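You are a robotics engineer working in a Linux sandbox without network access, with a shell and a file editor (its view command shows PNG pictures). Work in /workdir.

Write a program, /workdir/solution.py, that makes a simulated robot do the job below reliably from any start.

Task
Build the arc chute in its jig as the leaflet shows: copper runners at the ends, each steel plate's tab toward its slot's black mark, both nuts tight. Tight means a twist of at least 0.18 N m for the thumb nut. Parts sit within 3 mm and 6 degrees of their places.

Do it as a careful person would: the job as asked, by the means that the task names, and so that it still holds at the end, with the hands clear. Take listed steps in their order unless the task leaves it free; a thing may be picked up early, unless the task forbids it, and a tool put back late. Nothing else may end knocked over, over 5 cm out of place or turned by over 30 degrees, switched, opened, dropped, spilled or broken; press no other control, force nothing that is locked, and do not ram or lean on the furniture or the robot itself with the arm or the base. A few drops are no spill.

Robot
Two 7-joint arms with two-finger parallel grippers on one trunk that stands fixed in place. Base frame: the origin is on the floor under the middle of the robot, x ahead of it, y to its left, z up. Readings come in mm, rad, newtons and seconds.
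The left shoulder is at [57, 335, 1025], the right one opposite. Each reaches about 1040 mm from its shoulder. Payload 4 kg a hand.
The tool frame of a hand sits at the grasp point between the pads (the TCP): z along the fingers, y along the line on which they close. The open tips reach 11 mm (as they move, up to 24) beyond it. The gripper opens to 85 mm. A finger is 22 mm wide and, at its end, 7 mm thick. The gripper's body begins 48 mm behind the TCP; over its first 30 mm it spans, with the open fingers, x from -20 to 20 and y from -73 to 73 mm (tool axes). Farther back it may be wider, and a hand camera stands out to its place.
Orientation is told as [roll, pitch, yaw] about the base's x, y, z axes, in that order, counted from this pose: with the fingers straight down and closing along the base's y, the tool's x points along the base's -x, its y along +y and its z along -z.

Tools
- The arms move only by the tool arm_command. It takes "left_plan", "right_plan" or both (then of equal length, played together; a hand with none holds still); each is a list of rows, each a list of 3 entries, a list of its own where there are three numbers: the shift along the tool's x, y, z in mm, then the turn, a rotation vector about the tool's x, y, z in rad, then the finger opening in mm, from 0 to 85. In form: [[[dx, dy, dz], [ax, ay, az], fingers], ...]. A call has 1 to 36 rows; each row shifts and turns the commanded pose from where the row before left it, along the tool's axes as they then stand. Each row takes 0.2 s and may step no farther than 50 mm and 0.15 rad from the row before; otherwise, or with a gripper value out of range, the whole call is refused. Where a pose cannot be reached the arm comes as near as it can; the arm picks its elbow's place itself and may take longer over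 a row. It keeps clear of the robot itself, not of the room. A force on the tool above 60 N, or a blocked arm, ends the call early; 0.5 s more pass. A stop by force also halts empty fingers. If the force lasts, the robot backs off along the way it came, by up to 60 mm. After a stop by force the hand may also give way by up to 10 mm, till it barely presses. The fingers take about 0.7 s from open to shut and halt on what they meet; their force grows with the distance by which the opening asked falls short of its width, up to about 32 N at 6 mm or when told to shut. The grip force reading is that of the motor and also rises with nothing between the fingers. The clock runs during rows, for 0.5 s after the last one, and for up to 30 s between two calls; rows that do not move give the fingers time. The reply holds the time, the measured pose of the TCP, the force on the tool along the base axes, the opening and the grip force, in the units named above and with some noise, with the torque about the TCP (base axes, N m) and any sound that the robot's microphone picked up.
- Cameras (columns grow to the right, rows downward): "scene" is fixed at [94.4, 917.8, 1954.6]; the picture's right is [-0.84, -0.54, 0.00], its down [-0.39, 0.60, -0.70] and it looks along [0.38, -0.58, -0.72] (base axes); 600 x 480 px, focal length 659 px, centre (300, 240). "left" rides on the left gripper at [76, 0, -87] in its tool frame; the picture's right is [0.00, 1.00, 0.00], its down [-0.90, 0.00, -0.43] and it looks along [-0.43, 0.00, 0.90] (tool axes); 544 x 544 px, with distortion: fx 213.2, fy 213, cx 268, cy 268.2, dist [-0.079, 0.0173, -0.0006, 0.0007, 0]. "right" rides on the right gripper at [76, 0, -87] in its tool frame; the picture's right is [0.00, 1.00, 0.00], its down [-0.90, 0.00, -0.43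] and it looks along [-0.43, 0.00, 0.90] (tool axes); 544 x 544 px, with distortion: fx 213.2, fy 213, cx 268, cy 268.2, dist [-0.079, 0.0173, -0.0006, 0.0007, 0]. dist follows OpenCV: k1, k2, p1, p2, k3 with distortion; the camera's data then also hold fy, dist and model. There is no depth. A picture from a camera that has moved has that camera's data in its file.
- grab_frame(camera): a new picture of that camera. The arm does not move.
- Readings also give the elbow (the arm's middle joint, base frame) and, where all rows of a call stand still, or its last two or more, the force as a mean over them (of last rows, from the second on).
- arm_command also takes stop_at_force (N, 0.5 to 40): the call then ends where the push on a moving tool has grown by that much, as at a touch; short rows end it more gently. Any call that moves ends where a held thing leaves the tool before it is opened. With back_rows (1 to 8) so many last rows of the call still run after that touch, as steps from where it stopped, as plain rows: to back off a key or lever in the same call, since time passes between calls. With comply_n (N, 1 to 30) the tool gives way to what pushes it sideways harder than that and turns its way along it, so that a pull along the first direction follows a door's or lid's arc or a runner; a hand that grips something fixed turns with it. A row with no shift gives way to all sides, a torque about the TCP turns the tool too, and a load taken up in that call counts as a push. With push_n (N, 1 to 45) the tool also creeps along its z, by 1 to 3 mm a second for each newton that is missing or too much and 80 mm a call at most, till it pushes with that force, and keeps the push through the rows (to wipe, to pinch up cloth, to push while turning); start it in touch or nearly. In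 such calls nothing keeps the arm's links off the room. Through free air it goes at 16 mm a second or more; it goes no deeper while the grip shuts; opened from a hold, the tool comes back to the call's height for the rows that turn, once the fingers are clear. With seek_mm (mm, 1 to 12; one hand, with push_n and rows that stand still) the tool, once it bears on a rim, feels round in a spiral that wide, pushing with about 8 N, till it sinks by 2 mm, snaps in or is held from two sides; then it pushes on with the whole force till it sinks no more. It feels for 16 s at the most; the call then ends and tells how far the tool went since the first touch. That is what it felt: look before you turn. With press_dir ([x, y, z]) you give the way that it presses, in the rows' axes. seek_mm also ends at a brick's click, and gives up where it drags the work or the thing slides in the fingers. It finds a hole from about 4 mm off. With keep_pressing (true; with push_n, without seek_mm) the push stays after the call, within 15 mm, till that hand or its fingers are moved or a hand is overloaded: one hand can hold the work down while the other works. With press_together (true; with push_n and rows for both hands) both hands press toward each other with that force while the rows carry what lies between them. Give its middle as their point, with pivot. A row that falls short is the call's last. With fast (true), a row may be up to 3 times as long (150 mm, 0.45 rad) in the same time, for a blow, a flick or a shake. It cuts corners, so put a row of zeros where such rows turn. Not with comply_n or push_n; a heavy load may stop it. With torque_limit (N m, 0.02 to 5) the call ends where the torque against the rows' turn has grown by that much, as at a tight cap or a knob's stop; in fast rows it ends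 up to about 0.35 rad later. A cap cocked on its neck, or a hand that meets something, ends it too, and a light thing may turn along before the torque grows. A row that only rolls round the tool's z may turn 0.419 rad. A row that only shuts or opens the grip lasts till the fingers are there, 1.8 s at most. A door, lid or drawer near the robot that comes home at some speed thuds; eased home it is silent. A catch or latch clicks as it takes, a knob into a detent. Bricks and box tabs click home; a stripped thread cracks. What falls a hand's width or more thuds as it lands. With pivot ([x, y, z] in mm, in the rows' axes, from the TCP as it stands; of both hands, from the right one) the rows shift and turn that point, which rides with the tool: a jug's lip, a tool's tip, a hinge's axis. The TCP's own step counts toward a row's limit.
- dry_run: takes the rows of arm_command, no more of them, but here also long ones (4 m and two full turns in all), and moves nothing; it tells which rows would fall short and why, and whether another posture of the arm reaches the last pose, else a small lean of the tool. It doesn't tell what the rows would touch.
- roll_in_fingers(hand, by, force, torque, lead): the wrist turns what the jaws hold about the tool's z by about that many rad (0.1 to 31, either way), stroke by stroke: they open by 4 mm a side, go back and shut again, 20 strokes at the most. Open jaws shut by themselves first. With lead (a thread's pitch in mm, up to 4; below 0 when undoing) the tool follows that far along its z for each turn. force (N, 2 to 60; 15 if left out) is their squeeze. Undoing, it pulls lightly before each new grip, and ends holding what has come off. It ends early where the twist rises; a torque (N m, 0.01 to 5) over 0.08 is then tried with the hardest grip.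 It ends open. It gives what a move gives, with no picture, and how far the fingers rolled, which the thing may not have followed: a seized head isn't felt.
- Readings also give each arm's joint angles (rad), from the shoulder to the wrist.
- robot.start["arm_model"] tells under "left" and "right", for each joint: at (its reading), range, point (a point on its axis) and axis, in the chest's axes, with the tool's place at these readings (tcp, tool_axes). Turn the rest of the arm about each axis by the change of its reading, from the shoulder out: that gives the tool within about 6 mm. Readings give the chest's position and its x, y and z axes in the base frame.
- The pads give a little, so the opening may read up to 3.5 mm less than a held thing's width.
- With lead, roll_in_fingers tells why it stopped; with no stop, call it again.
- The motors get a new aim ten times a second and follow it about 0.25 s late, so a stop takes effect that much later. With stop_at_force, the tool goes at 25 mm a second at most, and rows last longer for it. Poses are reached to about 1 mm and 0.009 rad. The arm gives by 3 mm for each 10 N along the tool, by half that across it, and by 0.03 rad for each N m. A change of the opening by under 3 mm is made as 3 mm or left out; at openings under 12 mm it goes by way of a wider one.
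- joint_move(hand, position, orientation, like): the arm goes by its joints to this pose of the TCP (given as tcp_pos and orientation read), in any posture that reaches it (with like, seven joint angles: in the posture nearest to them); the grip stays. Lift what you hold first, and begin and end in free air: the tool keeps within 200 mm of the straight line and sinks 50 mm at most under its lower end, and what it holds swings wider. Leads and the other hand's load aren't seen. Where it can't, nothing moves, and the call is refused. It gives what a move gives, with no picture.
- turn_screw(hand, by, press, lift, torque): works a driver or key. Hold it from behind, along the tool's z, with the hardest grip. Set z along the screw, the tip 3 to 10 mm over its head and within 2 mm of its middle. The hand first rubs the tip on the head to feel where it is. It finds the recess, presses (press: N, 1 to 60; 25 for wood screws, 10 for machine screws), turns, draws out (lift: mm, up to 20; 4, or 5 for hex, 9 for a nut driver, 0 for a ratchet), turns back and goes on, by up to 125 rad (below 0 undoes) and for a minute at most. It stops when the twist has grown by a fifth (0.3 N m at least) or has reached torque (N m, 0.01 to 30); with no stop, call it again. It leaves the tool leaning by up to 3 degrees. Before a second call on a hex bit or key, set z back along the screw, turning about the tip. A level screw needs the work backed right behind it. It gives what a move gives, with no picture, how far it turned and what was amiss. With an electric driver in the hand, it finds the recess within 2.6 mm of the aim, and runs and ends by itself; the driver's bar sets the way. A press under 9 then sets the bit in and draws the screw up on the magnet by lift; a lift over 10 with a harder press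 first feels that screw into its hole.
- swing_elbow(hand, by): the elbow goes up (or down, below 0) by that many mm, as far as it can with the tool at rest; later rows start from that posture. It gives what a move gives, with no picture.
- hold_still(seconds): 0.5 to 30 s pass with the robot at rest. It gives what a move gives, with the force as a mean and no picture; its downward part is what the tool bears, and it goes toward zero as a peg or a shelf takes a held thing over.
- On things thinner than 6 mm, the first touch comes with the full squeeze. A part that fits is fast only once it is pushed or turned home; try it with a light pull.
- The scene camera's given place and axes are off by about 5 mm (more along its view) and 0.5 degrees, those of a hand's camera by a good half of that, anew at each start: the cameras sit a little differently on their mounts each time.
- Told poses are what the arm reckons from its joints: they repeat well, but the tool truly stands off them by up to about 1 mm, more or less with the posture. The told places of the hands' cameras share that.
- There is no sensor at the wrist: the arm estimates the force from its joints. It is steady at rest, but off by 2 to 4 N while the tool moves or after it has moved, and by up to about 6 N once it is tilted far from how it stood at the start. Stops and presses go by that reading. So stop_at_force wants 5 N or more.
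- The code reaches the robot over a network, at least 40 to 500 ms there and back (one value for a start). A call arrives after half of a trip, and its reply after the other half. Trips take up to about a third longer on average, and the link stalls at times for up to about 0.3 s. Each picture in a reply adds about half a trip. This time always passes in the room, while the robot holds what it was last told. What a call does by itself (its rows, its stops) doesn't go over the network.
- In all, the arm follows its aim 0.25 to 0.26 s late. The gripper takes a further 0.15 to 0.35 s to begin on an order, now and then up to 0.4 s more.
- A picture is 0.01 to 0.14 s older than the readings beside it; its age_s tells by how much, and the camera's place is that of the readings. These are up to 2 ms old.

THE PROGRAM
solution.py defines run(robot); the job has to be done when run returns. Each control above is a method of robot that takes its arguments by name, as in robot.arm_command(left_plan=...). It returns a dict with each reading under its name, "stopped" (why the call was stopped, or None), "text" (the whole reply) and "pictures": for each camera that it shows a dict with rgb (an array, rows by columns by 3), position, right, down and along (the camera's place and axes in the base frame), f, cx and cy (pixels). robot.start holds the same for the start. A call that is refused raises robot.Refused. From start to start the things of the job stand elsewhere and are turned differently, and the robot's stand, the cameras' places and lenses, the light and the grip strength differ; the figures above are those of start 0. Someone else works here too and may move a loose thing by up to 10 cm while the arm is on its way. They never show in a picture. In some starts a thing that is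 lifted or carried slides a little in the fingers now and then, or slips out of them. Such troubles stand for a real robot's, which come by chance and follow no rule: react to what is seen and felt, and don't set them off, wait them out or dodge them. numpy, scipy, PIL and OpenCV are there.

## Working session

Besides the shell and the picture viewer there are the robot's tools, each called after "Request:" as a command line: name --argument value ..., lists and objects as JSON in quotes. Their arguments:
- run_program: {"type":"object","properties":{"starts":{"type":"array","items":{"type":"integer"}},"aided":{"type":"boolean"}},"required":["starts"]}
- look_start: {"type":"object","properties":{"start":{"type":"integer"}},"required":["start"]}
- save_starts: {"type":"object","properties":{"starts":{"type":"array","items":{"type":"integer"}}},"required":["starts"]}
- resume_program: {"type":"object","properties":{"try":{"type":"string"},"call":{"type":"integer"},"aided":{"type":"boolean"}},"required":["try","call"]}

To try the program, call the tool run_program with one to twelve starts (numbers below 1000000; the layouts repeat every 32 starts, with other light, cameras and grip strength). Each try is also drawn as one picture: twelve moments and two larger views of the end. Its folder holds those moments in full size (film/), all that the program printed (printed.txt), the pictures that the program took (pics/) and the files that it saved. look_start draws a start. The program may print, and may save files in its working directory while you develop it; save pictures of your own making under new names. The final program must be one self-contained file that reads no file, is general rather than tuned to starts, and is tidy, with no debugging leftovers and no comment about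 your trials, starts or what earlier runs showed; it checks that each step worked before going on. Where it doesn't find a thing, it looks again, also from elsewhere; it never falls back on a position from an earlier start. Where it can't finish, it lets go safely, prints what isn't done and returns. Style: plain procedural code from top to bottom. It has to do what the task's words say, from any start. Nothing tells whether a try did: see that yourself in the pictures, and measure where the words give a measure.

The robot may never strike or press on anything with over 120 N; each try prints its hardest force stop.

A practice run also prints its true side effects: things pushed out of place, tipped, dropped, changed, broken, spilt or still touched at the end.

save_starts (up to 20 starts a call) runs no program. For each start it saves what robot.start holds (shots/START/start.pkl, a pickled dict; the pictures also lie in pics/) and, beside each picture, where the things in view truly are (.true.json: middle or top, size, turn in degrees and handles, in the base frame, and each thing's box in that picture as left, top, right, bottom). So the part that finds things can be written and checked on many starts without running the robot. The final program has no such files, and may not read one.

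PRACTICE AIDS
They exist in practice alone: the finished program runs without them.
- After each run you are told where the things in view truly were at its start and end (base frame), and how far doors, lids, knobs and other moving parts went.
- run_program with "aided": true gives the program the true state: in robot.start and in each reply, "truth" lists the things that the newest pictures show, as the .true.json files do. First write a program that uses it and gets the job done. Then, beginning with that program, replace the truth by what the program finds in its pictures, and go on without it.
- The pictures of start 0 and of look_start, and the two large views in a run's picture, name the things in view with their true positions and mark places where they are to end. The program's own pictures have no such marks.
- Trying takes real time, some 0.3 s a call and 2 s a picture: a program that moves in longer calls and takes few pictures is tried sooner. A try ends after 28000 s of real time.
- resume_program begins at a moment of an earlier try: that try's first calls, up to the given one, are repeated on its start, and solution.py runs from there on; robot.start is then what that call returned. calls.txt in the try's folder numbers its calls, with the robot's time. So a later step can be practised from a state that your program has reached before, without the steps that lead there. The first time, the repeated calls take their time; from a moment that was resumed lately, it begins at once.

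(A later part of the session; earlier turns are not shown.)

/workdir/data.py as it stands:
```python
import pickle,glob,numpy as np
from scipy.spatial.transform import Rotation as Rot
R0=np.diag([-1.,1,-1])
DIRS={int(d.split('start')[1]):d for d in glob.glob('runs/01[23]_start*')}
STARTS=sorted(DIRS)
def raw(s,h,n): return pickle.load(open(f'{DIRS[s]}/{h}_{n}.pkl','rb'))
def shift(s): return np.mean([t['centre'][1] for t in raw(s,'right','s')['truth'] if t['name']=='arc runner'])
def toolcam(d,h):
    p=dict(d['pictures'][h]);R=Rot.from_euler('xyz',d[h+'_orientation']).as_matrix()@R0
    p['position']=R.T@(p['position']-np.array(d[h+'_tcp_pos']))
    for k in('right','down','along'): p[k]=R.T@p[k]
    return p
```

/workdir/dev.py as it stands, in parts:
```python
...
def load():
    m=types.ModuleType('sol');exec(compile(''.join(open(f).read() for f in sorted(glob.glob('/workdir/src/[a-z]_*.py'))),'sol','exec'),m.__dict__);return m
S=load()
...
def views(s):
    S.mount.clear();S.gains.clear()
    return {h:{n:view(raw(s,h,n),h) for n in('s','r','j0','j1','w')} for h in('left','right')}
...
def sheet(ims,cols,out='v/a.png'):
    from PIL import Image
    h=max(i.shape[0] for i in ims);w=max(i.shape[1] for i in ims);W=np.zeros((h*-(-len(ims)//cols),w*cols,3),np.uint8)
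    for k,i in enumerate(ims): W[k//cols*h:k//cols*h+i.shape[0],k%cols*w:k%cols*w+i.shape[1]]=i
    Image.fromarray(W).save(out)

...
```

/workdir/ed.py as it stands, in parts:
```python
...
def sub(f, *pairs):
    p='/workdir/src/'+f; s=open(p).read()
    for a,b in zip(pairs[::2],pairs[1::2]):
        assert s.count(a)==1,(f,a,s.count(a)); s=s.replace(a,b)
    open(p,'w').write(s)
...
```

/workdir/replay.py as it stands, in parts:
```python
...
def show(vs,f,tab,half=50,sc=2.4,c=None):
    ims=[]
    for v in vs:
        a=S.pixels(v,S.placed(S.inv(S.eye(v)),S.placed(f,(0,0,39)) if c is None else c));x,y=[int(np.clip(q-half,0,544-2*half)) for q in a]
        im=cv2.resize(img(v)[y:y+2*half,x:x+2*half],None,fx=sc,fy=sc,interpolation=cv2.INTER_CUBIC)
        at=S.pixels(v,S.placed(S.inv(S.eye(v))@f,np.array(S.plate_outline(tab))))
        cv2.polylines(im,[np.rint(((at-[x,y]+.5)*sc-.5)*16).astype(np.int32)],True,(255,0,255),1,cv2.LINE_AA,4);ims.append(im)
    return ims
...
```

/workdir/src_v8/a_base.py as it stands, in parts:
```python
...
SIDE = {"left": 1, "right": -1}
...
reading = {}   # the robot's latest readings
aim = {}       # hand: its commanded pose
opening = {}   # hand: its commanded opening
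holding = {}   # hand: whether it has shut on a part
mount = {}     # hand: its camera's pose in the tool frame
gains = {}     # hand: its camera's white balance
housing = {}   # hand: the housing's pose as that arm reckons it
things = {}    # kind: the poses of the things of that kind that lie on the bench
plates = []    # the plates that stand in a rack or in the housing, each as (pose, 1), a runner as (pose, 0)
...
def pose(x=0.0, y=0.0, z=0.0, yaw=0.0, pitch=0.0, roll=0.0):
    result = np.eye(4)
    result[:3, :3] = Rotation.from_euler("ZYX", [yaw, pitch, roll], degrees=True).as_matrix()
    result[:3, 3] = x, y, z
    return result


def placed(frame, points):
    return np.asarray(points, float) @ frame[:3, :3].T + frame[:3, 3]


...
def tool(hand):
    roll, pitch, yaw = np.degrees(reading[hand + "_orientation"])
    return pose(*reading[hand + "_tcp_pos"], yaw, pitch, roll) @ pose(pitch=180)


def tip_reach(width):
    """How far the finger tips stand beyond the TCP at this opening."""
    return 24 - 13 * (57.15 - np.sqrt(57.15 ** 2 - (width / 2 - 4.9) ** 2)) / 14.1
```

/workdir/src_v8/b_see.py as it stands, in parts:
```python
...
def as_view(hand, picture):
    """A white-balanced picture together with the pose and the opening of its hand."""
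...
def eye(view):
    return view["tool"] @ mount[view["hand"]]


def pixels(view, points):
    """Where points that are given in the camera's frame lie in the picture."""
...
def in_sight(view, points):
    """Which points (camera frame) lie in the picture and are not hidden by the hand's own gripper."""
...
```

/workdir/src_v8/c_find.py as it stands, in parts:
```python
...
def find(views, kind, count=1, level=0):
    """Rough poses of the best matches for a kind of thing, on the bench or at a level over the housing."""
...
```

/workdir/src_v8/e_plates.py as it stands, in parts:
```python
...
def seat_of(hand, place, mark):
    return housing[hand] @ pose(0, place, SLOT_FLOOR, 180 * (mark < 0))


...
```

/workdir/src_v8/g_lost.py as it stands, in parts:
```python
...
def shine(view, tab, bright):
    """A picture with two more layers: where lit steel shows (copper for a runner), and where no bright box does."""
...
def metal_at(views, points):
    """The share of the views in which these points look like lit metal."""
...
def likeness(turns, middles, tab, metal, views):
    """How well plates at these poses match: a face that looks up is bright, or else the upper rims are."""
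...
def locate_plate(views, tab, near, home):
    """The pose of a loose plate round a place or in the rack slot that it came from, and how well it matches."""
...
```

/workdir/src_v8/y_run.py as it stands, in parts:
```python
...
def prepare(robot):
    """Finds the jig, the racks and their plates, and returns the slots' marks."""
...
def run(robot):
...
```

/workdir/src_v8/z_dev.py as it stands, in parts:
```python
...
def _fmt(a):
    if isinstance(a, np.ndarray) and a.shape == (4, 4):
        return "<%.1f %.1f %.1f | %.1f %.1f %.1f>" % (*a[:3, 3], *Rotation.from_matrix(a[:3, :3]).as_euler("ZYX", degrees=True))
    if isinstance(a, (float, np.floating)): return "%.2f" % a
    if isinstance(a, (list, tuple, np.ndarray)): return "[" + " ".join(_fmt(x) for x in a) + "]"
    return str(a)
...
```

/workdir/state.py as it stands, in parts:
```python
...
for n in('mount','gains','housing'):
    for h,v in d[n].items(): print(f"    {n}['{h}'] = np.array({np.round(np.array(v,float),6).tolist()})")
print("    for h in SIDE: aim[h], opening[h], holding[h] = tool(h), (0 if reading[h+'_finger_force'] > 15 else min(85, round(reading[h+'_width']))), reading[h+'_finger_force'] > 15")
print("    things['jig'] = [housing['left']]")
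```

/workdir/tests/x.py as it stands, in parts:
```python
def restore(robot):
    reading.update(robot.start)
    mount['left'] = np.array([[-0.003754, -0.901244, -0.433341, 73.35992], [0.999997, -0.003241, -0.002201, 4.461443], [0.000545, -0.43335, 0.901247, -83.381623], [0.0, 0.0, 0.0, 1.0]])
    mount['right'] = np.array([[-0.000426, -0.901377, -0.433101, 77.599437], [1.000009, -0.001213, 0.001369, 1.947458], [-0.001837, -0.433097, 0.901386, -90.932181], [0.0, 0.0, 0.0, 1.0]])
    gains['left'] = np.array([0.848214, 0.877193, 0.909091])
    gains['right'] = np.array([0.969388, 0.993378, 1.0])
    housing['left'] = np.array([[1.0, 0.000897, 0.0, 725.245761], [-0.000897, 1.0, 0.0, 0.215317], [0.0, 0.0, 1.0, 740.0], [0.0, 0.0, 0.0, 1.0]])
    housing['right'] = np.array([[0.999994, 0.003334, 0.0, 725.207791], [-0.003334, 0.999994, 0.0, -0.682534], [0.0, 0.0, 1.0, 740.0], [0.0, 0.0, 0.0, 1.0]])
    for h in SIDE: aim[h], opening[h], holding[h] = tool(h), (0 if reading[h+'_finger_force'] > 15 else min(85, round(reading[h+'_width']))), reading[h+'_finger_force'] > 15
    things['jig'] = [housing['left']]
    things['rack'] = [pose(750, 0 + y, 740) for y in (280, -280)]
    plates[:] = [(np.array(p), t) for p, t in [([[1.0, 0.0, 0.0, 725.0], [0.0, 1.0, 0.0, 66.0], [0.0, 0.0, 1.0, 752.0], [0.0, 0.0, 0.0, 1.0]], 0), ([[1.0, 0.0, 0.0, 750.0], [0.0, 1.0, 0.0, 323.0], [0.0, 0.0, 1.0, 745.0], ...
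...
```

View /workdir/runs/054_start1019/film.png

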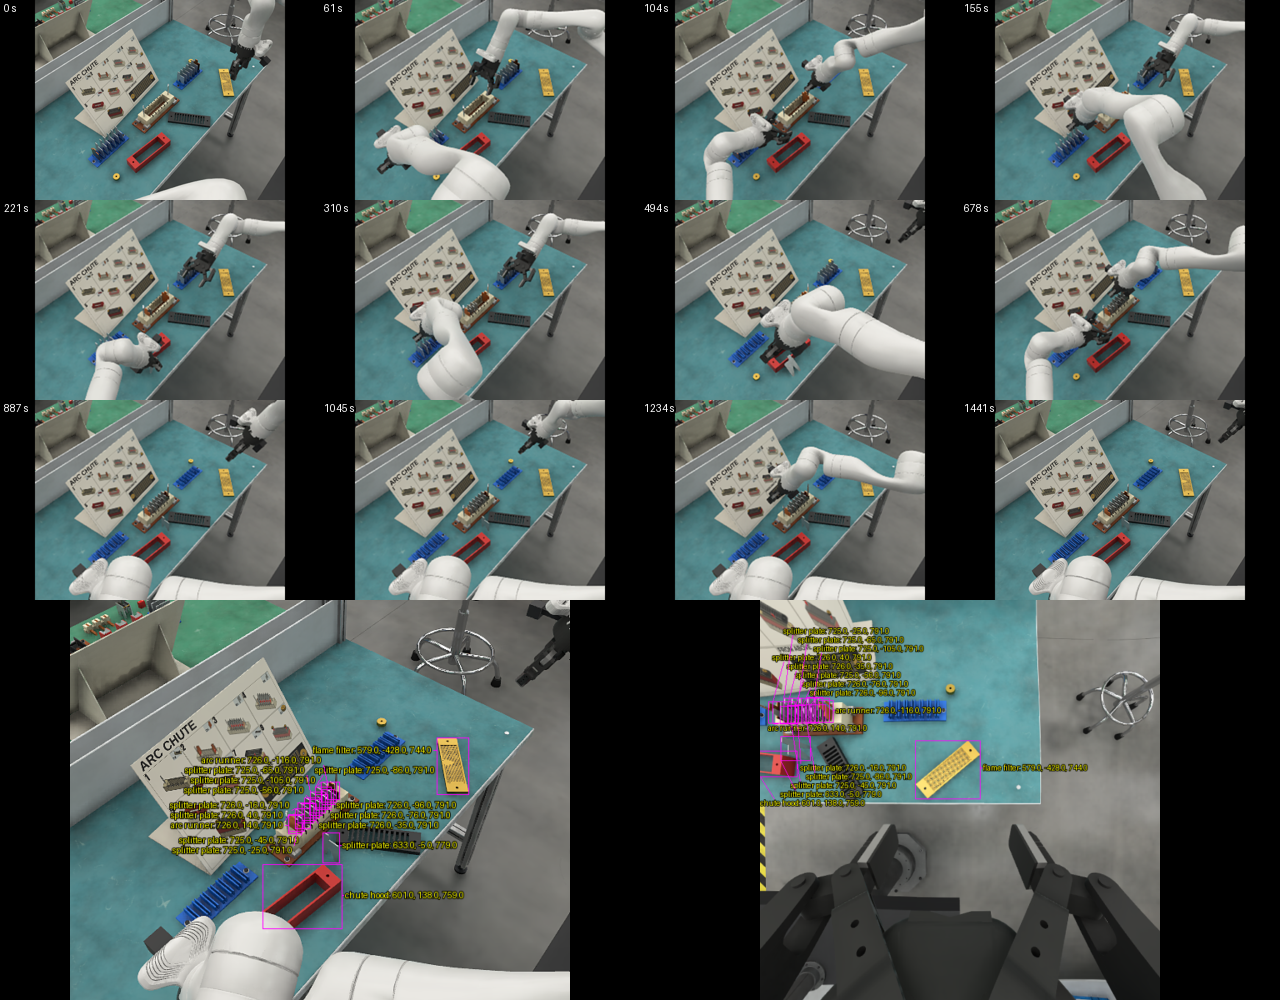

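```bash
cd /workdir; cat src/b_see.py src/c_find.py; cat runs/054_start1019/pics/009_left.json; ls runs/054_start1019/pics | grep png | tr '\n' ' ' | cut -c1-900; cat replay.py
```

```text
# ---------------------------------------------------------------- pictures

def as_view(hand, picture):
    """A white-balanced picture together with the pose and the opening of its hand."""
    rgb = picture["rgb"].astype(np.float32)
    if hand not in mount:
        told = np.eye(4)
        told[:3] = np.column_stack([picture[key] for key in ("right", "down", "along", "position")])
        mount[hand] = inv(tool(hand)) @ told
        red, green, blue = np.moveaxis(rgb, 2, 0)
        bench = (red < 0.78 * green) & (abs(blue - green) < 0.2 * green) & (green > 50)
        gains[hand] = np.float32([95, 150, 150]) / np.median(rgb[bench], axis=0)
    return dict(picture, rgb=rgb * gains[hand], hand=hand, tool=tool(hand), width=reading[hand + "_width"])


def look(robot, hand):
    return as_view(hand, robot.grab_frame(camera=hand)["pictures"][hand])


def eye(view):
    return view["tool"] @ mount[view["hand"]]


def pixels(view, points):
    """Where points that are given in the camera's frame lie in the picture."""
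    depth = np.maximum(points[..., 2], 1.0)
    x, y = np.clip(points[..., 0] / depth, -3, 3), np.clip(points[..., 1] / depth, -3, 3)
    k1, k2, p1, p2, k3 = view["dist"]
    r = x * x + y * y
    bulge = 1 + r * (k1 + r * (k2 + r * k3))
    return np.stack([view["cx"] + view["f"] * (x * bulge + 2 * p1 * x * y + p2 * (r + 2 * x * x)),
                     view["cy"] + view["fy"] * (y * bulge + 2 * p2 * x * y + p1 * (r + 2 * y * y))], axis=-1)


def sampled(image, at):
    flat = at.reshape(-1, 2)[:, ::-1].T
    layers = [map_coordinates(image[..., k], flat, order=1, mode="nearest") for k in range(image.shape[2])]
    return np.stack(layers, axis=-1).reshape(*at.shape[:-1], -1)


def colour_at(view, points):
    return sampled(view["rgb"], pixels(view, placed(inv(eye(view)), points)))


def in_sight(view, points):
    """Which points (camera frame) lie in the picture and are not hidden by the hand's own gripper."""
    at = pixels(view, points)
    framed = np.all((at > 3) & (at < np.array(view["rgb"].shape[1::-1]) - 4), axis=-1)
    camera = mount[view["hand"]]
    ray = points @ camera[:3, :3].T
    share = (11 - camera[0, 3]) / np.minimum(ray[..., 0], -1e-6)
    aside = abs(camera[1, 3] + share * ray[..., 1])
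    ahead = camera[2, 3] + share * ray[..., 2] - tip_reach(view["width"])
    half = view["width"] / 2
    finger = (aside > 0.72 * half - 1) & (ahead < np.where(aside < half + 15, 3, -36))
    return framed & ~((share < 1.001) & (finger | (ahead < -70)))


def kinds(rgb):
    """Sorts colours into those of the things on the bench; brass that is pale with glare counts for less."""
    green = rgb[..., 1] + 1
    warm, cool = rgb[..., 0] / green, rgb[..., 2] / green
    grey = (warm > 0.82) & (warm < 1.22) & (cool > 0.76) & (cool < 1.2)
    yellow = (warm > 0.8) & (warm < 1.55)
    return {"bench": (warm > 0.4) & (warm < 0.78) & (cool > 0.84) & (cool < 1.16) & (green > 45),
            "hood": (warm > 1.85) & (cool > 0.72), "filter": yellow & (cool < 0.79), "grille": grey & (green < 108),
            "nut": yellow * (0.6 * (cool < 0.88) + 0.4 * (cool < 0.7)), "rack": (cool > 1.3) & (warm < 0.85),
            "leaflet": grey & (green > 135), "jig": (warm > 0.9) & (warm < 2.1) & (cool < 0.95)}


# ---------------------------------------------------------------- fitting outlines

def outline(lines, tint=None, step=3.0):
    """Points along the edges of a model, with their directions.

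    With a tint, the side to the left of each line, as the camera sees it, has more of that colour.
    """
    points, directions = [], []
    for line in lines:
        for start, end in zip(np.asarray(line, float), np.asarray(line, float)[1:]):
            count = max(1, round(norm(end - start) / step))
            points += [start + (end - start) * (k + 0.5) / count for k in range(count)]
            directions += [(end - start) / norm(end - start)] * count
    return np.array(points), np.array(directions), tint


def ring(x, y, z, radius, sense=1):
    return [(x + radius * np.cos(a), y + radius * np.sin(a), z) for a in np.linspace(0, 2 * np.pi * sense, 17)]


def rectangle(half_x, half_y, z):
    return [(half_x * i, half_y * j, z) for i, j in ((1, -1), (1, 1), (-1, 1), (-1, -1), (1, -1))]


def edge_steps(view, frame, edges, offsets):
    """How sharply the colour steps across each edge point, at these offsets in pixels."""
    points, directions, tint = edges
    at = pixels(view, placed(frame, points))
    along = pixels(view, placed(frame, points + directions)) - at
    across = along[:, ::-1] * [1, -1] / norm(along, axis=1, keepdims=True)
    probes = at[:, None] + offsets[:, None] * across[:, None]
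    step = sampled(view["rgb"], probes + across[:, None]) - sampled(view["rgb"], probes - across[:, None])
    return at, across, norm(step, axis=2) if tint is None else step @ np.array(tint) / norm(tint)


def fit(sights, start, spread, reaches, masked=True):
    """Adjusts parameters until the model's edges lie on those of the pictures.

    sights(parameters) lists (view, the model's pose in that camera's frame, edges). The parameters
    stay near start, by spread. Returns them with the share of the edges that were found.
    """
    start = values = np.array(start, float)
    share = 0.0
    for reach in reaches:
        offsets = np.arange(-reach, reach + 0.1, 0.25)
        hits, wanted = [], 0
        for view, frame, edges in sights(values):
            at, across, steps = edge_steps(view, frame, edges, offsets)
            best = np.argmax(steps * (1 - 0.4 * (offsets / reach) ** 2), axis=1)
            near = np.clip(best[:, None] + np.arange(-5, 6), 0, len(offsets) - 1)
            crest = np.take_along_axis(steps, near, axis=1)
            peak = crest.max(axis=1)
            crest = np.maximum(crest - 0.7 * peak[:, None], 0) + 1e-9
            found = at + across * ((crest * offsets[near]).sum(axis=1) / crest.sum(axis=1))[:, None]
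            seen = in_sight(view, placed(frame, edges[0])) | (not masked)
            inside = (best > 0) & (best < len(offsets) - 1)
            hits.append((found, across, seen * inside * np.clip((peak - 6) / 25, 0, 1)))
            wanted += seen.sum()

        def misses(trial):
            return np.concatenate([((pixels(view, placed(frame, edges[0])) - found) * across).sum(axis=1)
                                   for (view, frame, edges), (found, across, _) in zip(sights(trial), hits)])

        trust = np.concatenate([hit[2] for hit in hits])
        for tolerance in (reach, reach / 3, 0.5):
            weight = trust / (1 + (misses(values) / tolerance) ** 2)
            values = least_squares(lambda trial: np.r_[misses(trial) * weight, (trial - start) / spread],
                                   values, method="lm", max_nfev=3 * len(values) + 3).x
        share = np.sum((trust > 0.2) & (abs(misses(values)) < 1)) / max(wanted, 1)
    return values, share


# ---------------------------------------------------------------- finding things

LIGHT, DARK, RED, YELLOW, BLUE = (1, 1, 1), (-1, -1, -1), (2, -1, -1), (1, 0.4, -0.8), (-1, -1, 1)
CELL = 2.5
GRID = np.stack(np.meshgrid(np.arange(400, 1200, CELL), np.arange(-800, 800, CELL), indexing="ij"), axis=-1)
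HOUSING = outline([rectangle(28, 96, HOUSING_TOP), [(18, -69.5, HOUSING_TOP), (-18, -69.5, HOUSING_TOP)],
                   [(-18, 69.5, HOUSING_TOP), (18, 69.5, HOUSING_TOP)]], LIGHT, step=2.0)


def edges_of(kind):
    length, width, height = SIZE[kind]
    if kind == "nut":
        return [outline([ring(0, 0, height, 13.3)], YELLOW), outline([ring(0, 0, height, 2.8, -1)], YELLOW)]
    if kind == "nut on rim":
        return [outline([rectangle(7, 13.3, 14)], YELLOW)]
    rim, holes = {"hood": (RED, LIGHT), "filter": (YELLOW, LIGHT), "grille": (DARK, LIGHT)}[kind]
    return [outline([rectangle(length / 2, width / 2, height)], rim),
            outline([ring(x, 0, height, 3.6, -1) for x in (STUD, -STUD)], holes)]


def pad_edges(width):
    """The light strips on the finger pads' sides, in the tool frame."""
    lines = []
    for side in (1, -1):
        inner, outer, tip = side * (width / 2 + 1.75), side * (width / 2 + 7), tip_reach(width)
        lines += [[(11, inner, tip - 7), (11, inner, tip - 34)][::side],
                  [(11, outer, tip - 34), (11, outer, tip - 14)][::side],
                  [(11, inner + side, tip - 37.2), (11, outer - side, tip - 37.2)][::side]]
    return outline(lines, LIGHT, step=1.0)


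def calibrate(views, jig):
    """Finds how a camera sits on its hand from the finger pads and the housing; returns the housing's pose."""
    hand = views[0]["hand"]
    told = mount[hand]
    pads = [pad_edges(view["width"]) for view in views]

    def sights(values):
        camera, frame = inv(told @ pose(*values[:6])), jig @ pose(*values[6:8], 0, values[8])
        return ([(view, camera @ inv(view["tool"]) @ frame, HOUSING) for view in views]
                + [(view, camera, edges) for view, edges in zip(views, pads)])

    values, share = fit(sights, np.zeros(9), [4, 4, 4, 0.4, 0.4, 0.4, 20, 20, 5], (12, 8, 5, 3, 2), masked=False)
    LOG("calibrate", hand, values, share)  #dev
    if share < 0.6:
        raise Unfinished(f"the {hand} camera could not make out the housing")
    mount[hand] = told @ pose(*values[:6])
    return jig @ pose(*values[6:8], 0, values[8])


def from_above(views, height):
    """Maps of the bench at this height, one for each kind of colour, each cell from the nearest camera."""
    points = np.dstack([GRID, np.full(GRID.shape[:2], BENCH + height)])
    rgb, nearest = np.zeros(points.shape, np.float32), np.full(GRID.shape[:2], np.inf)
    for view in views:
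        local = placed(inv(eye(view)), points)
        better = in_sight(view, local) & (norm(local, axis=2) < nearest)
        rgb[better], nearest[better] = sampled(view["rgb"], pixels(view, local[better])), norm(local[better], axis=1)
    return {kind: cells * (nearest < np.inf) for kind, cells in kinds(rgb).items()} | {"seen": nearest < np.inf}


def patterns(kind, x, y):
    """Where, in a thing's own frame, its colour should show and where the bench should."""
    if kind == "nut":
        return np.hypot(x, y) < 11, abs(np.hypot(x, y) - 25) < 5
    if kind == "leaflet":
        x = x + SIZE[kind][0] / 2
        return (abs(y) < 208) & (x > 0) & (x < 25), (abs(y) < 245) & (x < 12) & (x > -20) & ((x < 0) | (abs(y) > 215))
    beyond = np.maximum(abs(x) - SIZE[kind][0] / 2, abs(y) - SIZE[kind][1] / 2)
    solid = (beyond > -7) | (abs(x) > 72) | (kind != "hood")
    return (beyond < 0) & solid, (beyond > 3) & (beyond < 22)


def find(views, kind, count=1, level=0):
    """Rough poses of the best matches for a kind of thing, on the bench or at a level over the housing."""
    maps = from_above(views, level + {"jig": 20, "rack": RACK_FLOOR, "leaflet": 0}.get(kind, 0.8 * SIZE[kind][2]))
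    own = maps[kind].astype(np.float32)
    bare = maps["bench"] + np.float32(0.4) * ~maps["seen"] - own * (kind == "nut")
    if level:
        bare = 1 - own
    half = int(np.hypot(*SIZE[kind][:2]) / 2 / CELL) + 16
    x, y = np.mgrid[-half:half + 1, -half:half + 1] * CELL
    best, turn = np.zeros(own.shape), np.zeros(own.shape)
    for yaw in {"nut": [0], "leaflet": range(-45, 46, 3)}.get(kind, range(-90, 90, 3)):
        cos, sin = np.cos(np.radians(yaw)), np.sin(np.radians(yaw))
        inner, outer = patterns(kind, x * cos + y * sin, y * cos - x * sin)
        score = cv2.filter2D(own, -1, inner / inner.sum()) * cv2.filter2D(bare, -1, outer / outer.sum())
        turn[score > best], best = yaw, np.maximum(best, score)
    if level:
        best *= np.all(abs(GRID - housing["left"][:2, 3]) < [32, 96], axis=2)
    found = []
    while len(found) < count and best.max() > 0.42:
        cell = np.unravel_index(best.argmax(), best.shape)
        found.append(pose(*GRID[cell], BENCH + level, turn[cell]))
        LOG("find", kind, found[-1], best.max())  #dev
        best *= norm(GRID - GRID[cell], axis=2) > max(SIZE[kind]) * 0.8
    return found


def rack_edges(side):
    """A rack's front edge and the foot of its outer end, which the plates leave in view."""
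    x, y = SIZE["rack"][0] / 2, SIZE["rack"][1] / 2
    front, end = [(-x, y, RACK_FLOOR), (-x, -y, RACK_FLOOR)], [(x * side, y * side, 0), (-x * side, y * side, 0)]
    return [outline([front, end], BLUE)]


def refine(view, edges, rough, reaches=(14, 8, 4, 2)):
    """The exact pose of a thing that lies level near a rough pose, or None if it isn't there."""
    camera = inv(eye(view))
    values, share = fit(lambda v: [(view, camera @ rough @ pose(v[0], v[1], 0, v[2]), part) for part in edges],
                        np.zeros(3), [20, 20, 5], reaches)
    LOG("refine", values, share)  #dev
    return rough @ pose(values[0], values[1], 0, values[2]) if share > 0.5 else None


def measure_held(view, hand, held, edges, give):
    """A held part's pose in the tool frame, for it may have slid between the pads.

    give tells how far it may have shifted and turned, in the order of a pose's six numbers.
    """
    camera = inv(eye(view)) @ housing[view["hand"]] @ inv(housing[hand]) @ tool(hand) @ held
    pad = pose(*placed(inv(held), (0, 0, 13)))

    def slid(values):
        return pad @ pose(*values) @ inv(pad)

    def contrast(values):
        frame = camera @ slid(values)
        steps = [edge_steps(view, frame, part, np.array([-0.7, 0.7]))[2].max(axis=1) for part in edges]
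        return sum(np.sqrt(np.clip(step, 0, 40)).mean() for step in steps) - 0.01 * norm(values)

    ranges = [np.arange(-count, count + 1) * 1.5 for count in (2.6 * np.array(give)).astype(int)]
    start = max(itertools.product(*ranges), key=contrast)
    values, share = fit(lambda trial: [(view, camera @ slid(trial), part) for part in edges],
                        start, give, (4, 2.5, 1.5))
    LOG("measure", start, contrast(start), values, share, tool(hand) @ held @ slid(values))  #dev
    return held @ slid(values) if share > 0.5 else held


def plate_outline(tab):
    """The outline of a splitter plate, whose tab is at +x, or of a runner (tab 0) in its own x-z plane."""
    top = [(22, 62), (20, 62), (20, 78), (6, 78), (6, 62)] if tab else [(22, 62), (7, 62), (7, 78), (-7, 78), (-7, 62)]
    foot = [(-12.5, 0), (5, 35), (12.5, 0)] if tab else []
    return [(x, 0, z) for x, z in [(-22, 62), (-22, 0), *foot, (22, 0), *top, (-22, 62)]]


def top_lines(view, slot, tab, offsets):
    """How plainly the bright upper edges of a plate with its tab to this side show, at offsets across its slot."""
    lines = [(-5, 5, 78), (10, 19, 62), (-19, -10, 62)] if tab == 0 else [(8 * tab, 18 * tab, 78), (0, -19 * tab, 62)]
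    strengths = []
    for start, end, height in lines:
        x, y, aside = np.meshgrid(np.linspace(start, end, 6), np.asarray(offsets) * height / 78, [-3, 0, 3])
        light = colour_at(view, placed(slot, np.stack([x, y + aside, np.full(x.shape, height)], -1))).max(axis=-1)
        strengths.append(np.median(light[..., 1] - np.maximum(light[..., 0], light[..., 2]), axis=1))
    return np.min(strengths, axis=0)


def read_rack(view, rack):
    """Lists the plates in a rack, each as its pose and 1, a runner as its pose and 0."""
    found, offsets = [], np.arange(-3.5, 3.6, 0.5)
    for place in RACK_SLOTS:
        slot = rack @ pose(0, place, RACK_FLOOR)
        strength, tab = max((top_lines(view, slot, tab, offsets).max(), tab) for tab in (-1, 0, 1))
        LOG("rack", place, [top_lines(view, slot, tab, offsets).max() for tab in (-1, 0, 1)])  #dev
        if strength > 20:
            found.append((slot @ pose(yaw=180 * (tab < 0)), abs(tab)))
    return found


def read_marks(view, jig):
    """For each slot the side of its black mark (1 away from the robot); 0 for the runners' end slots."""
    x, y = np.meshgrid([-25.5, 25.5], SLOTS[1:-1])
    near, far = colour_at(view, placed(jig, np.dstack([x, y, np.full(x.shape, HOUSING_TOP)]))).sum(axis=2).T
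    LOG("marks", near / far)  #dev
    if np.any(np.minimum(near, far) > 0.75 * np.maximum(near, far)):
        raise Unfinished("the slots' marks could not be read")
    return [0, *np.sign(near - far).astype(int), 0]


{"position": [543.6, 271.3, 1190.0], "right": [-0.001, -1.0, 0.0021], "down": [-1.0, 0.001, 0.0077], "along": [-0.0077, -0.0021, -1.0], "f": 213.2, "cx": 268.0, "cy": 268.2, "fy": 213.0, "dist": [-0.079, 0.0173, -0.0006, 0.0007, 0], "model": "radial", "age_s": 0.089}000_left.png 000_right.png 000_scene.png 009_left.png 010_right.png 013_left.png 016_left.png 018_left.png 021_left.png 023_right.png 026_right.png 028_right.png 031_right.png 043_left.png 064_right.png 089_right.png 114_right.png 138_right.png 161_right.png 185_right.png 209_left.png 210_right.png 213_left.png 216_left.png 218_left.png 220_left.png 222_left.png 224_left.png 244_left.png 259_left.png 275_left.png 291_left.png 306_left.png 323_left.png 339_left.png 353_left.png 354_right.png 359_right.png 361_right.png 363_right.png 365_right.png 368_right.png 370_right.png 374_left.png 375_right.png 381_right.png 383_right.png 385_right.png 387_right.png 389_right.png 391_right.png 395_left.png 396_right.png 400_right.png 402_right.png 404_right.png 406_right.png 408_right.png 410_right.png 414_left.png 415_right.png 420_right.png 422_right.png 424_right.png 426_right.png 428_right.png 4
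from dev import *
import cv2,re
def setup(run,k,lost=None):
    """k: number of the first survey picture of a search."""
    sv=[rec(run,k),rec(run,k+1)];vs=[rec(run,j) for j in range(k+2,k+8)]
    old=S.LOG;S.LOG=lambda *a:0
    for kind in S.LOOSE: S.things[kind]=S.find(sv,kind,2 if kind=='nut' else 1)
    S.LOG=old;S.surveyed[:]=sv;S.stacked[:]=[]
    sh=round(S.housing['left'][1,3]/50)*50
    S.things['jig']=[S.housing['left']];S.things['rack']=[S.pose(750,sh+y,740) for y in(280,-280)]
    ts={tuple(t['centre']):t for v in sv+vs for t in v['truth'] if t['size'][0]==2}
    std=[t for t in ts.values() if t['tilt']<5 and (abs(t['centre'][0]-750)<2.5 and abs(t['centre'][2]-784)<1 or abs(t['centre'][2]-791)<2 and abs(t['centre'][0]-725)<3)]
    odd=[t for t in ts.values() if t not in std]
    if not odd and lost is not None: odd=[min(std,key=lambda t:np.hypot(*(np.array(t['centre'][:2])-lost)))];std.remove(odd[0])
    S.plates[:]=[(S.pose(*t['centre'][:2],t['centre'][2]-39,t['yaw']+90),int('plate' in t['name'])) for t in std]
    return vs,odd
def show(vs,f,tab,half=50,sc=2.4,c=None):
    ims=[]
    for v in vs:
        a=S.pixels(v,S.placed(S.inv(S.eye(v)),S.placed(f,(0,0,39)) if c is None else c));x,y=[int(np.clip(q-half,0,544-2*half)) for q in a]
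        im=cv2.resize(img(v)[y:y+2*half,x:x+2*half],None,fx=sc,fy=sc,interpolation=cv2.INTER_CUBIC)
        at=S.pixels(v,S.placed(S.inv(S.eye(v))@f,np.array(S.plate_outline(tab))))
        cv2.polylines(im,[np.rint(((at-[x,y]+.5)*sc-.5)*16).astype(np.int32)],True,(255,0,255),1,cv2.LINE_AA,4);ims.append(im)
    return ims
def searches(run):
    """(first survey picture, lost place) of every search in a run"""
    L=open(f'runs/{run}/log.txt').read().split('\n');out=[];lost=None;pics=[]
    for l in L:
        w=l.split()
        if len(w)>4 and w[1]=='PIC': pics.append(int(w[2][1:]))
        if l.startswith('# LOST <'): lost=np.array([float(w[2][1:]),float(w[3])])
        if l.startswith('# found <'): out.append((pics[-8],lost,np.array([float(w[2][1:]),float(w[3]),float(w[4])]),float(w[-1])))
    return out
```

Request:
save_starts --starts '[1019]'

```text
shots/1019: start.pkl, pics/000_scene.true.json, pics/000_right.true.json, pics/000_left.true.json
```

```bash
cd /workdir; cat dev.py; sed -n 286,330p runs/054_start1019/calls.txt | awk '{printf "%s:%s:%s ", $1,$2,substr($4,1,4)}'
```

```text
import glob,types,sys
import data
from data import *
def load():
    m=types.ModuleType('sol');exec(compile(''.join(open(f).read() for f in sorted(glob.glob('/workdir/src/[a-z]_*.py'))),'sol','exec'),m.__dict__);return m
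S=load()
np.set_printoptions(precision=2,suppress=True,linewidth=200)
def view(d,h=None):
    h=h or list(d['pictures'])[0]
    S.reading.update({k:v for k,v in d.items() if k!='pictures'});return S.as_view(h,d['pictures'][h])
def views(s):
    S.mount.clear();S.gains.clear()
    return {h:{n:view(raw(s,h,n),h) for n in('s','r','j0','j1','w')} for h in('left','right')}
def draw(v,frame,edges,sc=3,crop=None,col=(255,0,255),im=None):
    import cv2
    at=S.pixels(v,S.placed(frame,edges[0]))
    if im is None: im=cv2.resize(np.clip(v['rgb'],0,255).astype(np.uint8),None,fx=sc,fy=sc,interpolation=cv2.INTER_CUBIC)
    for a,ok in zip(at,S.in_sight(v,S.placed(frame,edges[0]))): cv2.circle(im,tuple(int(round((c+.5)*sc-.5)) for c in a),1,col if ok else (255,255,0),-1)
    if crop:
        c=at.mean(0);x,y=[int(np.clip(k-crop/2,0,544-crop)*sc) for k in c];im=im[y:y+crop*sc,x:x+crop*sc]
    return im
def sheet(ims,cols,out='v/a.png'):
    from PIL import Image
    h=max(i.shape[0] for i in ims);w=max(i.shape[1] for i in ims);W=np.zeros((h*-(-len(ims)//cols),w*cols,3),np.uint8)
    for k,i in enumerate(ims): W[k//cols*h:k//cols*h+i.shape[0],k%cols*w:k%cols*w+i.shape[1]]=i
    Image.fromarray(W).save(out)

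def rec(run,k):
    import cv2
    d=pickle.load(open(f'/workdir/runs/{run}/p{k:03d}.pkl','rb'));d['pic']['rgb']=cv2.imdecode(d['pic']['rgb'],1)
    for n in('reading','mount','gains','housing'): getattr(S,n).clear();getattr(S,n).update(d[n])
    v=S.as_view(d['hand'],d['pic']);v['truth']=d['truth'];v['where']=d['where'];return v
def img(v): return np.clip(v['rgb'],0,255).astype(np.uint8)
S._F['echo']=1
286:716.4:arm_ 287:717.4:arm_ 288:722.4:arm_ 289:723.9:arm_ 290:726.2:arm_ 291:727.7:arm_ 292:729.3:arm_ 293:733.9:arm_ 294:734.3:grab 295:737.3:arm_ 296:740.4:arm_ 297:742.0:arm_ 298:743.5:arm_ 299:745.3:arm_ 300:748.1:arm_ 301:749.5:arm_ 302:753.9:arm_ 303:759.1:arm_ 304:760.5:arm_ 305:761.5:arm_ 306:765.7:join 307:766.0:grab 308:766.5:grab 309:775.1:arm_ 310:776.2:arm_ 311:778.5:join 312:782.6:arm_ 313:783.0:grab 314:785.8:arm_ 315:786.1:grab 316:788.9:arm_ 317:789.2:grab 318:792.2:arm_ 319:792.6:grab 320:795.8:arm_ 321:796.2:grab 322:799.2:arm_ 323:799.5:grab 324:803.5:arm_ 325:820.3:arm_ 326:821.9:arm_ 327:822.2:grab 328:822.7:grab 329:831.5:arm_ 330:832.6:arm_ 
```

```bash
cd /workdir; cat > freplay.py <<'E'
"""Replays the pictures of a final-build try: F(run) calibrates, then F.view(name) gives views."""
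from dev import *
import json,os,re
from PIL import Image
from scipy.spatial.transform import Rotation as Rot
class F:
    Refused=Exception
    def __init__(s,run):
        s.dir=f'/workdir/runs/{run}/pics/';st=pickle.load(open(f'/workdir/shots/{run.split("start")[1]}/start.pkl','rb'))
        S.reading.clear();S.reading.update(st);S.mount.clear();S.gains.clear();s.told={}
        for h in S.SIDE: s.told[h]=S.inv(S.tool(h))@s.cam(st['pictures'][h])
        s.names=sorted((f[:-4] for f in os.listdir(s.dir) if f.endswith('png') and not f.startswith('000')),key=lambda n:int(n.split('_')[0]));s.k=0
        keep={n:getattr(S,n) for n in('travel','park','LOG')}
        def travel(robot,hand,target,*a,width=None,**k):
            if width: S.reading[hand+'_width']=width+0.3
        S.travel=travel;S.park=lambda robot,hand,*a:travel(robot,hand,0,width=85);S.LOG=lambda *a:0
        s.marks=S.prepare(s)
        for n,v in keep.items(): setattr(S,n,v)
    def cam(s,p):
        T=np.eye(4);T[:3]=np.column_stack([p[k] for k in('right','down','along','position')]);return T
    def pic(s,name):
        h=name.split('_')[1];p=json.load(open(s.dir+name+'.json'));p['rgb']=np.array(Image.open(s.dir+name+'.png').convert('RGB'))
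        T=s.cam(p)@S.inv(s.told[h]);S.reading[h+'_tcp_pos']=T[:3,3]
        S.reading[h+'_orientation']=Rot.from_matrix(T[:3,:3]@S.pose(pitch=180)[:3,:3]).as_euler('xyz');return h,p
    def grab_frame(s,camera):
        h,p=s.pic(s.names[s.k]);s.k+=1;assert h==camera;return {'pictures':{h:p}}
    def view(s,name,width=85.3):
        if isinstance(name,int): name=next(n for n in s.names if int(n.split('_')[0])==name)
        h,p=s.pic(name);S.reading[h+'_width']=width;return S.as_view(h,p)
    def after(s,num,count):
        k=[int(n.split('_')[0]) for n in s.names].index(num);return [s.view(n) for n in s.names[k:k+count]]
    def state(s):
        t="def restore(robot):\n    reading.update(robot.start)\n"
        for n in('mount','gains','housing'):
            for h,v in getattr(S,n).items(): t+=f"    {n}['{h}'] = np.array({np.round(np.array(v,float),6).tolist()})\n"
        t+="    for h in SIDE: aim[h], opening[h], holding[h] = tool(h), (0 if reading[h+'_finger_force'] > 15 else min(85, round(reading[h+'_width']))), reading[h+'_finger_force'] > 15\n"
        t+="    things['jig'] = [housing['left']]\n"
        t+=f"    things['rack'] = [np.array(p) for p in {[np.round(p,3).tolist() for p in S.things['rack']]}]\n"
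        t+=f"    plates[:] = [(np.array(p), t) for p, t in {[(np.round(p,3).tolist(),int(t)) for p,t in S.plates]}]\n"
        return t
E
cat > t16.py <<'E'
from freplay import *
from replay import show
f=F('054_start1019');print(f.marks,S._fmt(S.housing['left']))
S.plates[:]=[(S.seat_of('left',p,m),abs(m)) for p,m in zip(S.SLOTS,f.marks) if p!=45]
ims=[]
for first in (353,374,395):
    vs=f.after(first,8);sv,vs=vs[:2],vs[2:]
    old=S.LOG;S.LOG=lambda *a:0
    for kind in S.LOOSE: S.things[kind]=S.find(sv,kind,2 if kind=='nut' else 1)
    S.LOG=old
    near=vs[0]['tool'][:2,3]+[20,-140*S.SIDE[vs[0]['hand']]];print(near,[S._fmt(S.things[k]) for k in('hood','grille')])
    p,sc=S.locate_plate(vs,1,near,S.pose(750,165,745));print(S._fmt(p@S.pose(0,0,39)),sc)
    ims+=show(vs,p,1,c=np.array([633,-5,779.]),half=45,sc=2.3)
sheet(ims,6)
E
python3 t16.py
```

```text
[0, np.int64(1), np.int64(-1), np.int64(1), np.int64(-1), np.int64(1), np.int64(-1), np.int64(1), np.int64(-1), np.int64(1), np.int64(-1), np.int64(1), np.int64(-1), 0] <726.6 -49.2 740.0 | -0.0 0.0 0.0>
[730.88  -7.06] ['[<602.5 137.5 740.0 | 84.0 0.0 0.0>]', '[<582.5 -112.5 740.0 | 33.0 0.0 0.0>]']
# located [0.64 0.71 0.70 0.69 0.67 0.68]
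<725.0 -135.2 751.0 | -87.2 -15.5 -93.4> 0.7093113501627935
[730.7   -6.89] ['[<602.5 137.5 740.0 | 84.0 0.0 0.0>]', '[<582.5 -112.5 740.0 | 33.0 0.0 0.0>]']
# located [0.65 0.70 0.72 0.73 0.60 0.69]
<730.1 -145.6 762.9 | -102.7 -73.4 -77.5> 0.7294879981842296
[730.58  -6.88] ['[<602.5 137.5 740.0 | 84.0 0.0 0.0>]', '[<582.5 -112.5 740.0 | 33.0 0.0 0.0>]']
# located [0.64 0.70 0.70 0.69 0.66 0.73]
<760.1 -106.6 769.1 | -91.6 -58.1 -176.8> 0.7284458370006418
```

View /workdir/v/a.png

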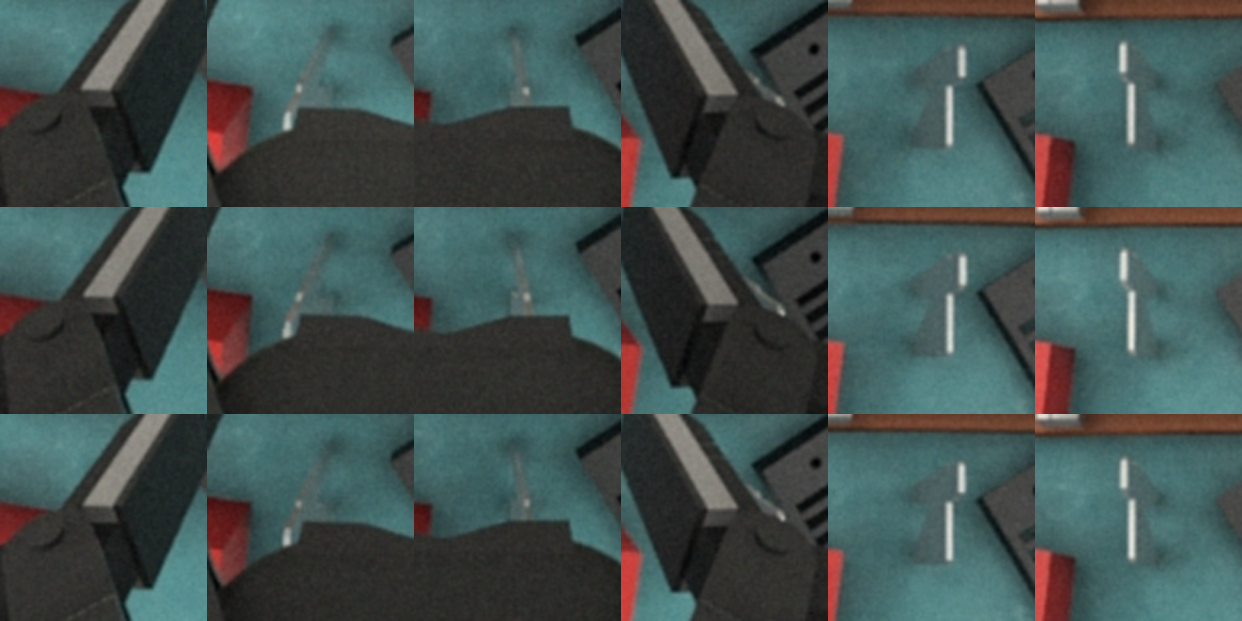

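```bash
cd /workdir; cat > t17.py <<'E'
from freplay import *
import cv2
f=F('054_start1019')
S.plates[:]=[(S.seat_of('left',p,m),abs(m)) for p,m in zip(S.SLOTS,f.marks) if p!=45]
vs=f.after(353,8)[2:]
vv=[S.shine(v,1,[]) for v in vs]
best=[]
for dx in np.arange(-3,3.1,1):
  for dy in np.arange(-3,3.1,.5):
    t=Rot.from_euler('Z',[[0]],degrees=True);m=np.array([[634+dx,-4+dy,779.]])
    best.append((S.likeness(t,m,1,lambda p:S.metal_at(vv,p),vv)[0],dx,dy))
print(max(best));_,dx,dy=max(best);m=np.array([[634+dx,-4+dy,779.]])
top=np.array([[634+dx+x,-4+dy,z] for x,z in((13,818),(-10,802))])
for v in vv: print(S.in_sight(v,S.placed(S.inv(S.eye(v)),top)),S.metal_at([v],top)*1.5)
print(S.likeness(t,m,1,lambda p:S.metal_at(vv[4:],p),vv[4:]))
ims=[]
for v in (vs[1],vs[4]):
    im=img(v).copy();X,Y=np.mgrid[-400:400:3,-400:400:3];P=np.dstack([X,Y,np.full(X.shape,250.)]).reshape(-1,3)
    ok=S.in_sight(v,P);at=np.rint(S.pixels(v,P[~ok])).astype(int);at=at[(at.min(1)>=0)&(at.max(1)<544)];im[at[:,1],at[:,0]]=(255,0,255);ims.append(im)
sheet(ims,2)
E
python3 t17.py
```

```text
(np.float64(0.6485319223035784), np.float64(0.0), np.float64(-1.0))
[False False] [0. 0.]
[ True  True] [0.73 0.  ]
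[ True  True] [0. 0.]
[False False] [0. 0.]
[ True  True] [0.98 1.  ]
[ True  True] [1. 1.]
[0.93]
```

View /workdir/v/a.png

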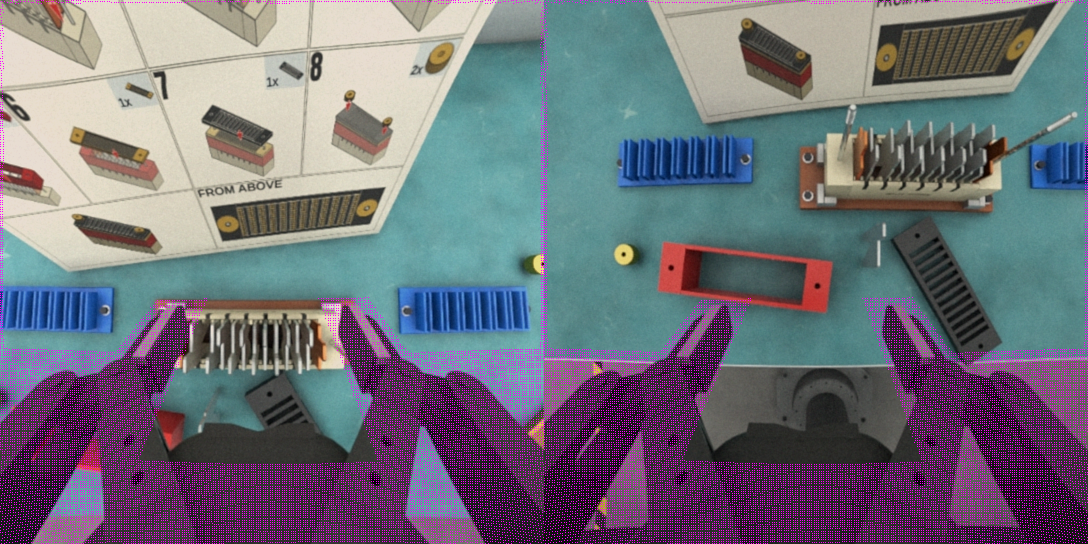

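```bash
cd /workdir; cat cases.py; nproc; python3 - <<'E'
from ed import *
sub('b_see.py','''    ahead = camera[2, 3] + share * ray[..., 2] - tip_reach(view["width"])
    half = view["width"] / 2
    finger = (aside > 0.72 * half - 1) & (ahead < np.where(aside < half + 15, 3, -36))
    return framed & ~((share < 1.001) & (finger | (ahead < -70)))
''','''    ahead = camera[2, 3] + share * ray[..., 2]
    half, tip = view["width"] / 2, tip_reach(view["width"])
    finger = (aside > 0.72 * half - 1) & (ahead < tip + np.where(aside < half + 15, 3, -36))
    return framed & ~((share < 1.001) & (finger | (ahead < -49)))
''')
E
python3 t16.py | grep -v "^\["
```

```text
from dev import *
import cv2,re,glob
def cases():
    out=[]
    for d in sorted(glob.glob('runs/02[01]_start*')):
        L=open(d+'/log.txt').read().split('\n'); run=d[5:]; known=[]
        for i,l in enumerate(L):
            if l.startswith('# LOST'):
                ks=[int(m.group(1)) for m in (re.search(r'PIC p(\d+)',x) for x in L[i:]) if m][:5]
                if len(ks)<5: continue
                ts={tuple(t['centre']):t for k in ks for t in pickle.load(open(f'{d}/p{k:03d}.pkl','rb'))['truth'] if t['size'][0]==2}
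                at=np.array([float(x) for x in l.split('<')[1].split()[:2]])
                new=[t for t in ts.values() if (t['tilt']>4 or abs(t['centre'][0]-750)>1.5) and t['centre'][2]!=791 and all(np.linalg.norm(np.subtract(t['centre'],q))>12 for q in known)]
                if not new: new=[t for t in ts.values() if t['centre'][2]==784]
                t=min(new,key=lambda t:np.linalg.norm(t['centre'][:2]-at))
                out.append(dict(run=run,ks=ks,t=t,at=at,others=[q for q in ts.values() if q is not t])); known.append(t['centre'])
    return out
C=cases()
def crop(v,c,half=45,sc=2.5,im=None):
    a=S.pixels(v,S.placed(np.linalg.inv(S.eye(v)),c)); x,y=[int(np.clip(k-half,0,544-2*half)) for k in a]
    return cv2.resize(img(v)[y:y+2*half,x:x+2*half],None,fx=sc,fy=sc,interpolation=cv2.INTER_CUBIC),(x,y)
if __name__=='__main__':
    ims=[]
    for n,c in enumerate(C):
        for k in (c['ks'][0],c['ks'][2]):
            im=crop(rec(c['run'],k),c['t']['centre'],42,2.2)[0]; cv2.putText(im,f"{n} t{c['t']['tilt']}",(2,14),0,.5,(255,255,0),1); ims.append(im)
    sheet(ims,8); print(len(C))
2
# located [0.64 0.71 0.69 0.69 0.90 0.74]
<634.7 -4.9 781.6 | 0.4 0.6 1.1> 0.899818592825329
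# located [0.65 0.69 0.70 0.71 0.91 0.84]
<634.0 -5.4 781.1 | 0.5 0.2 0.3> 0.9082171008413844
# located [0.64 0.71 0.73 0.67 0.89 0.74]
<633.7 -5.0 779.3 | 0.2 0.1 0.2> 0.8910627866848382
```

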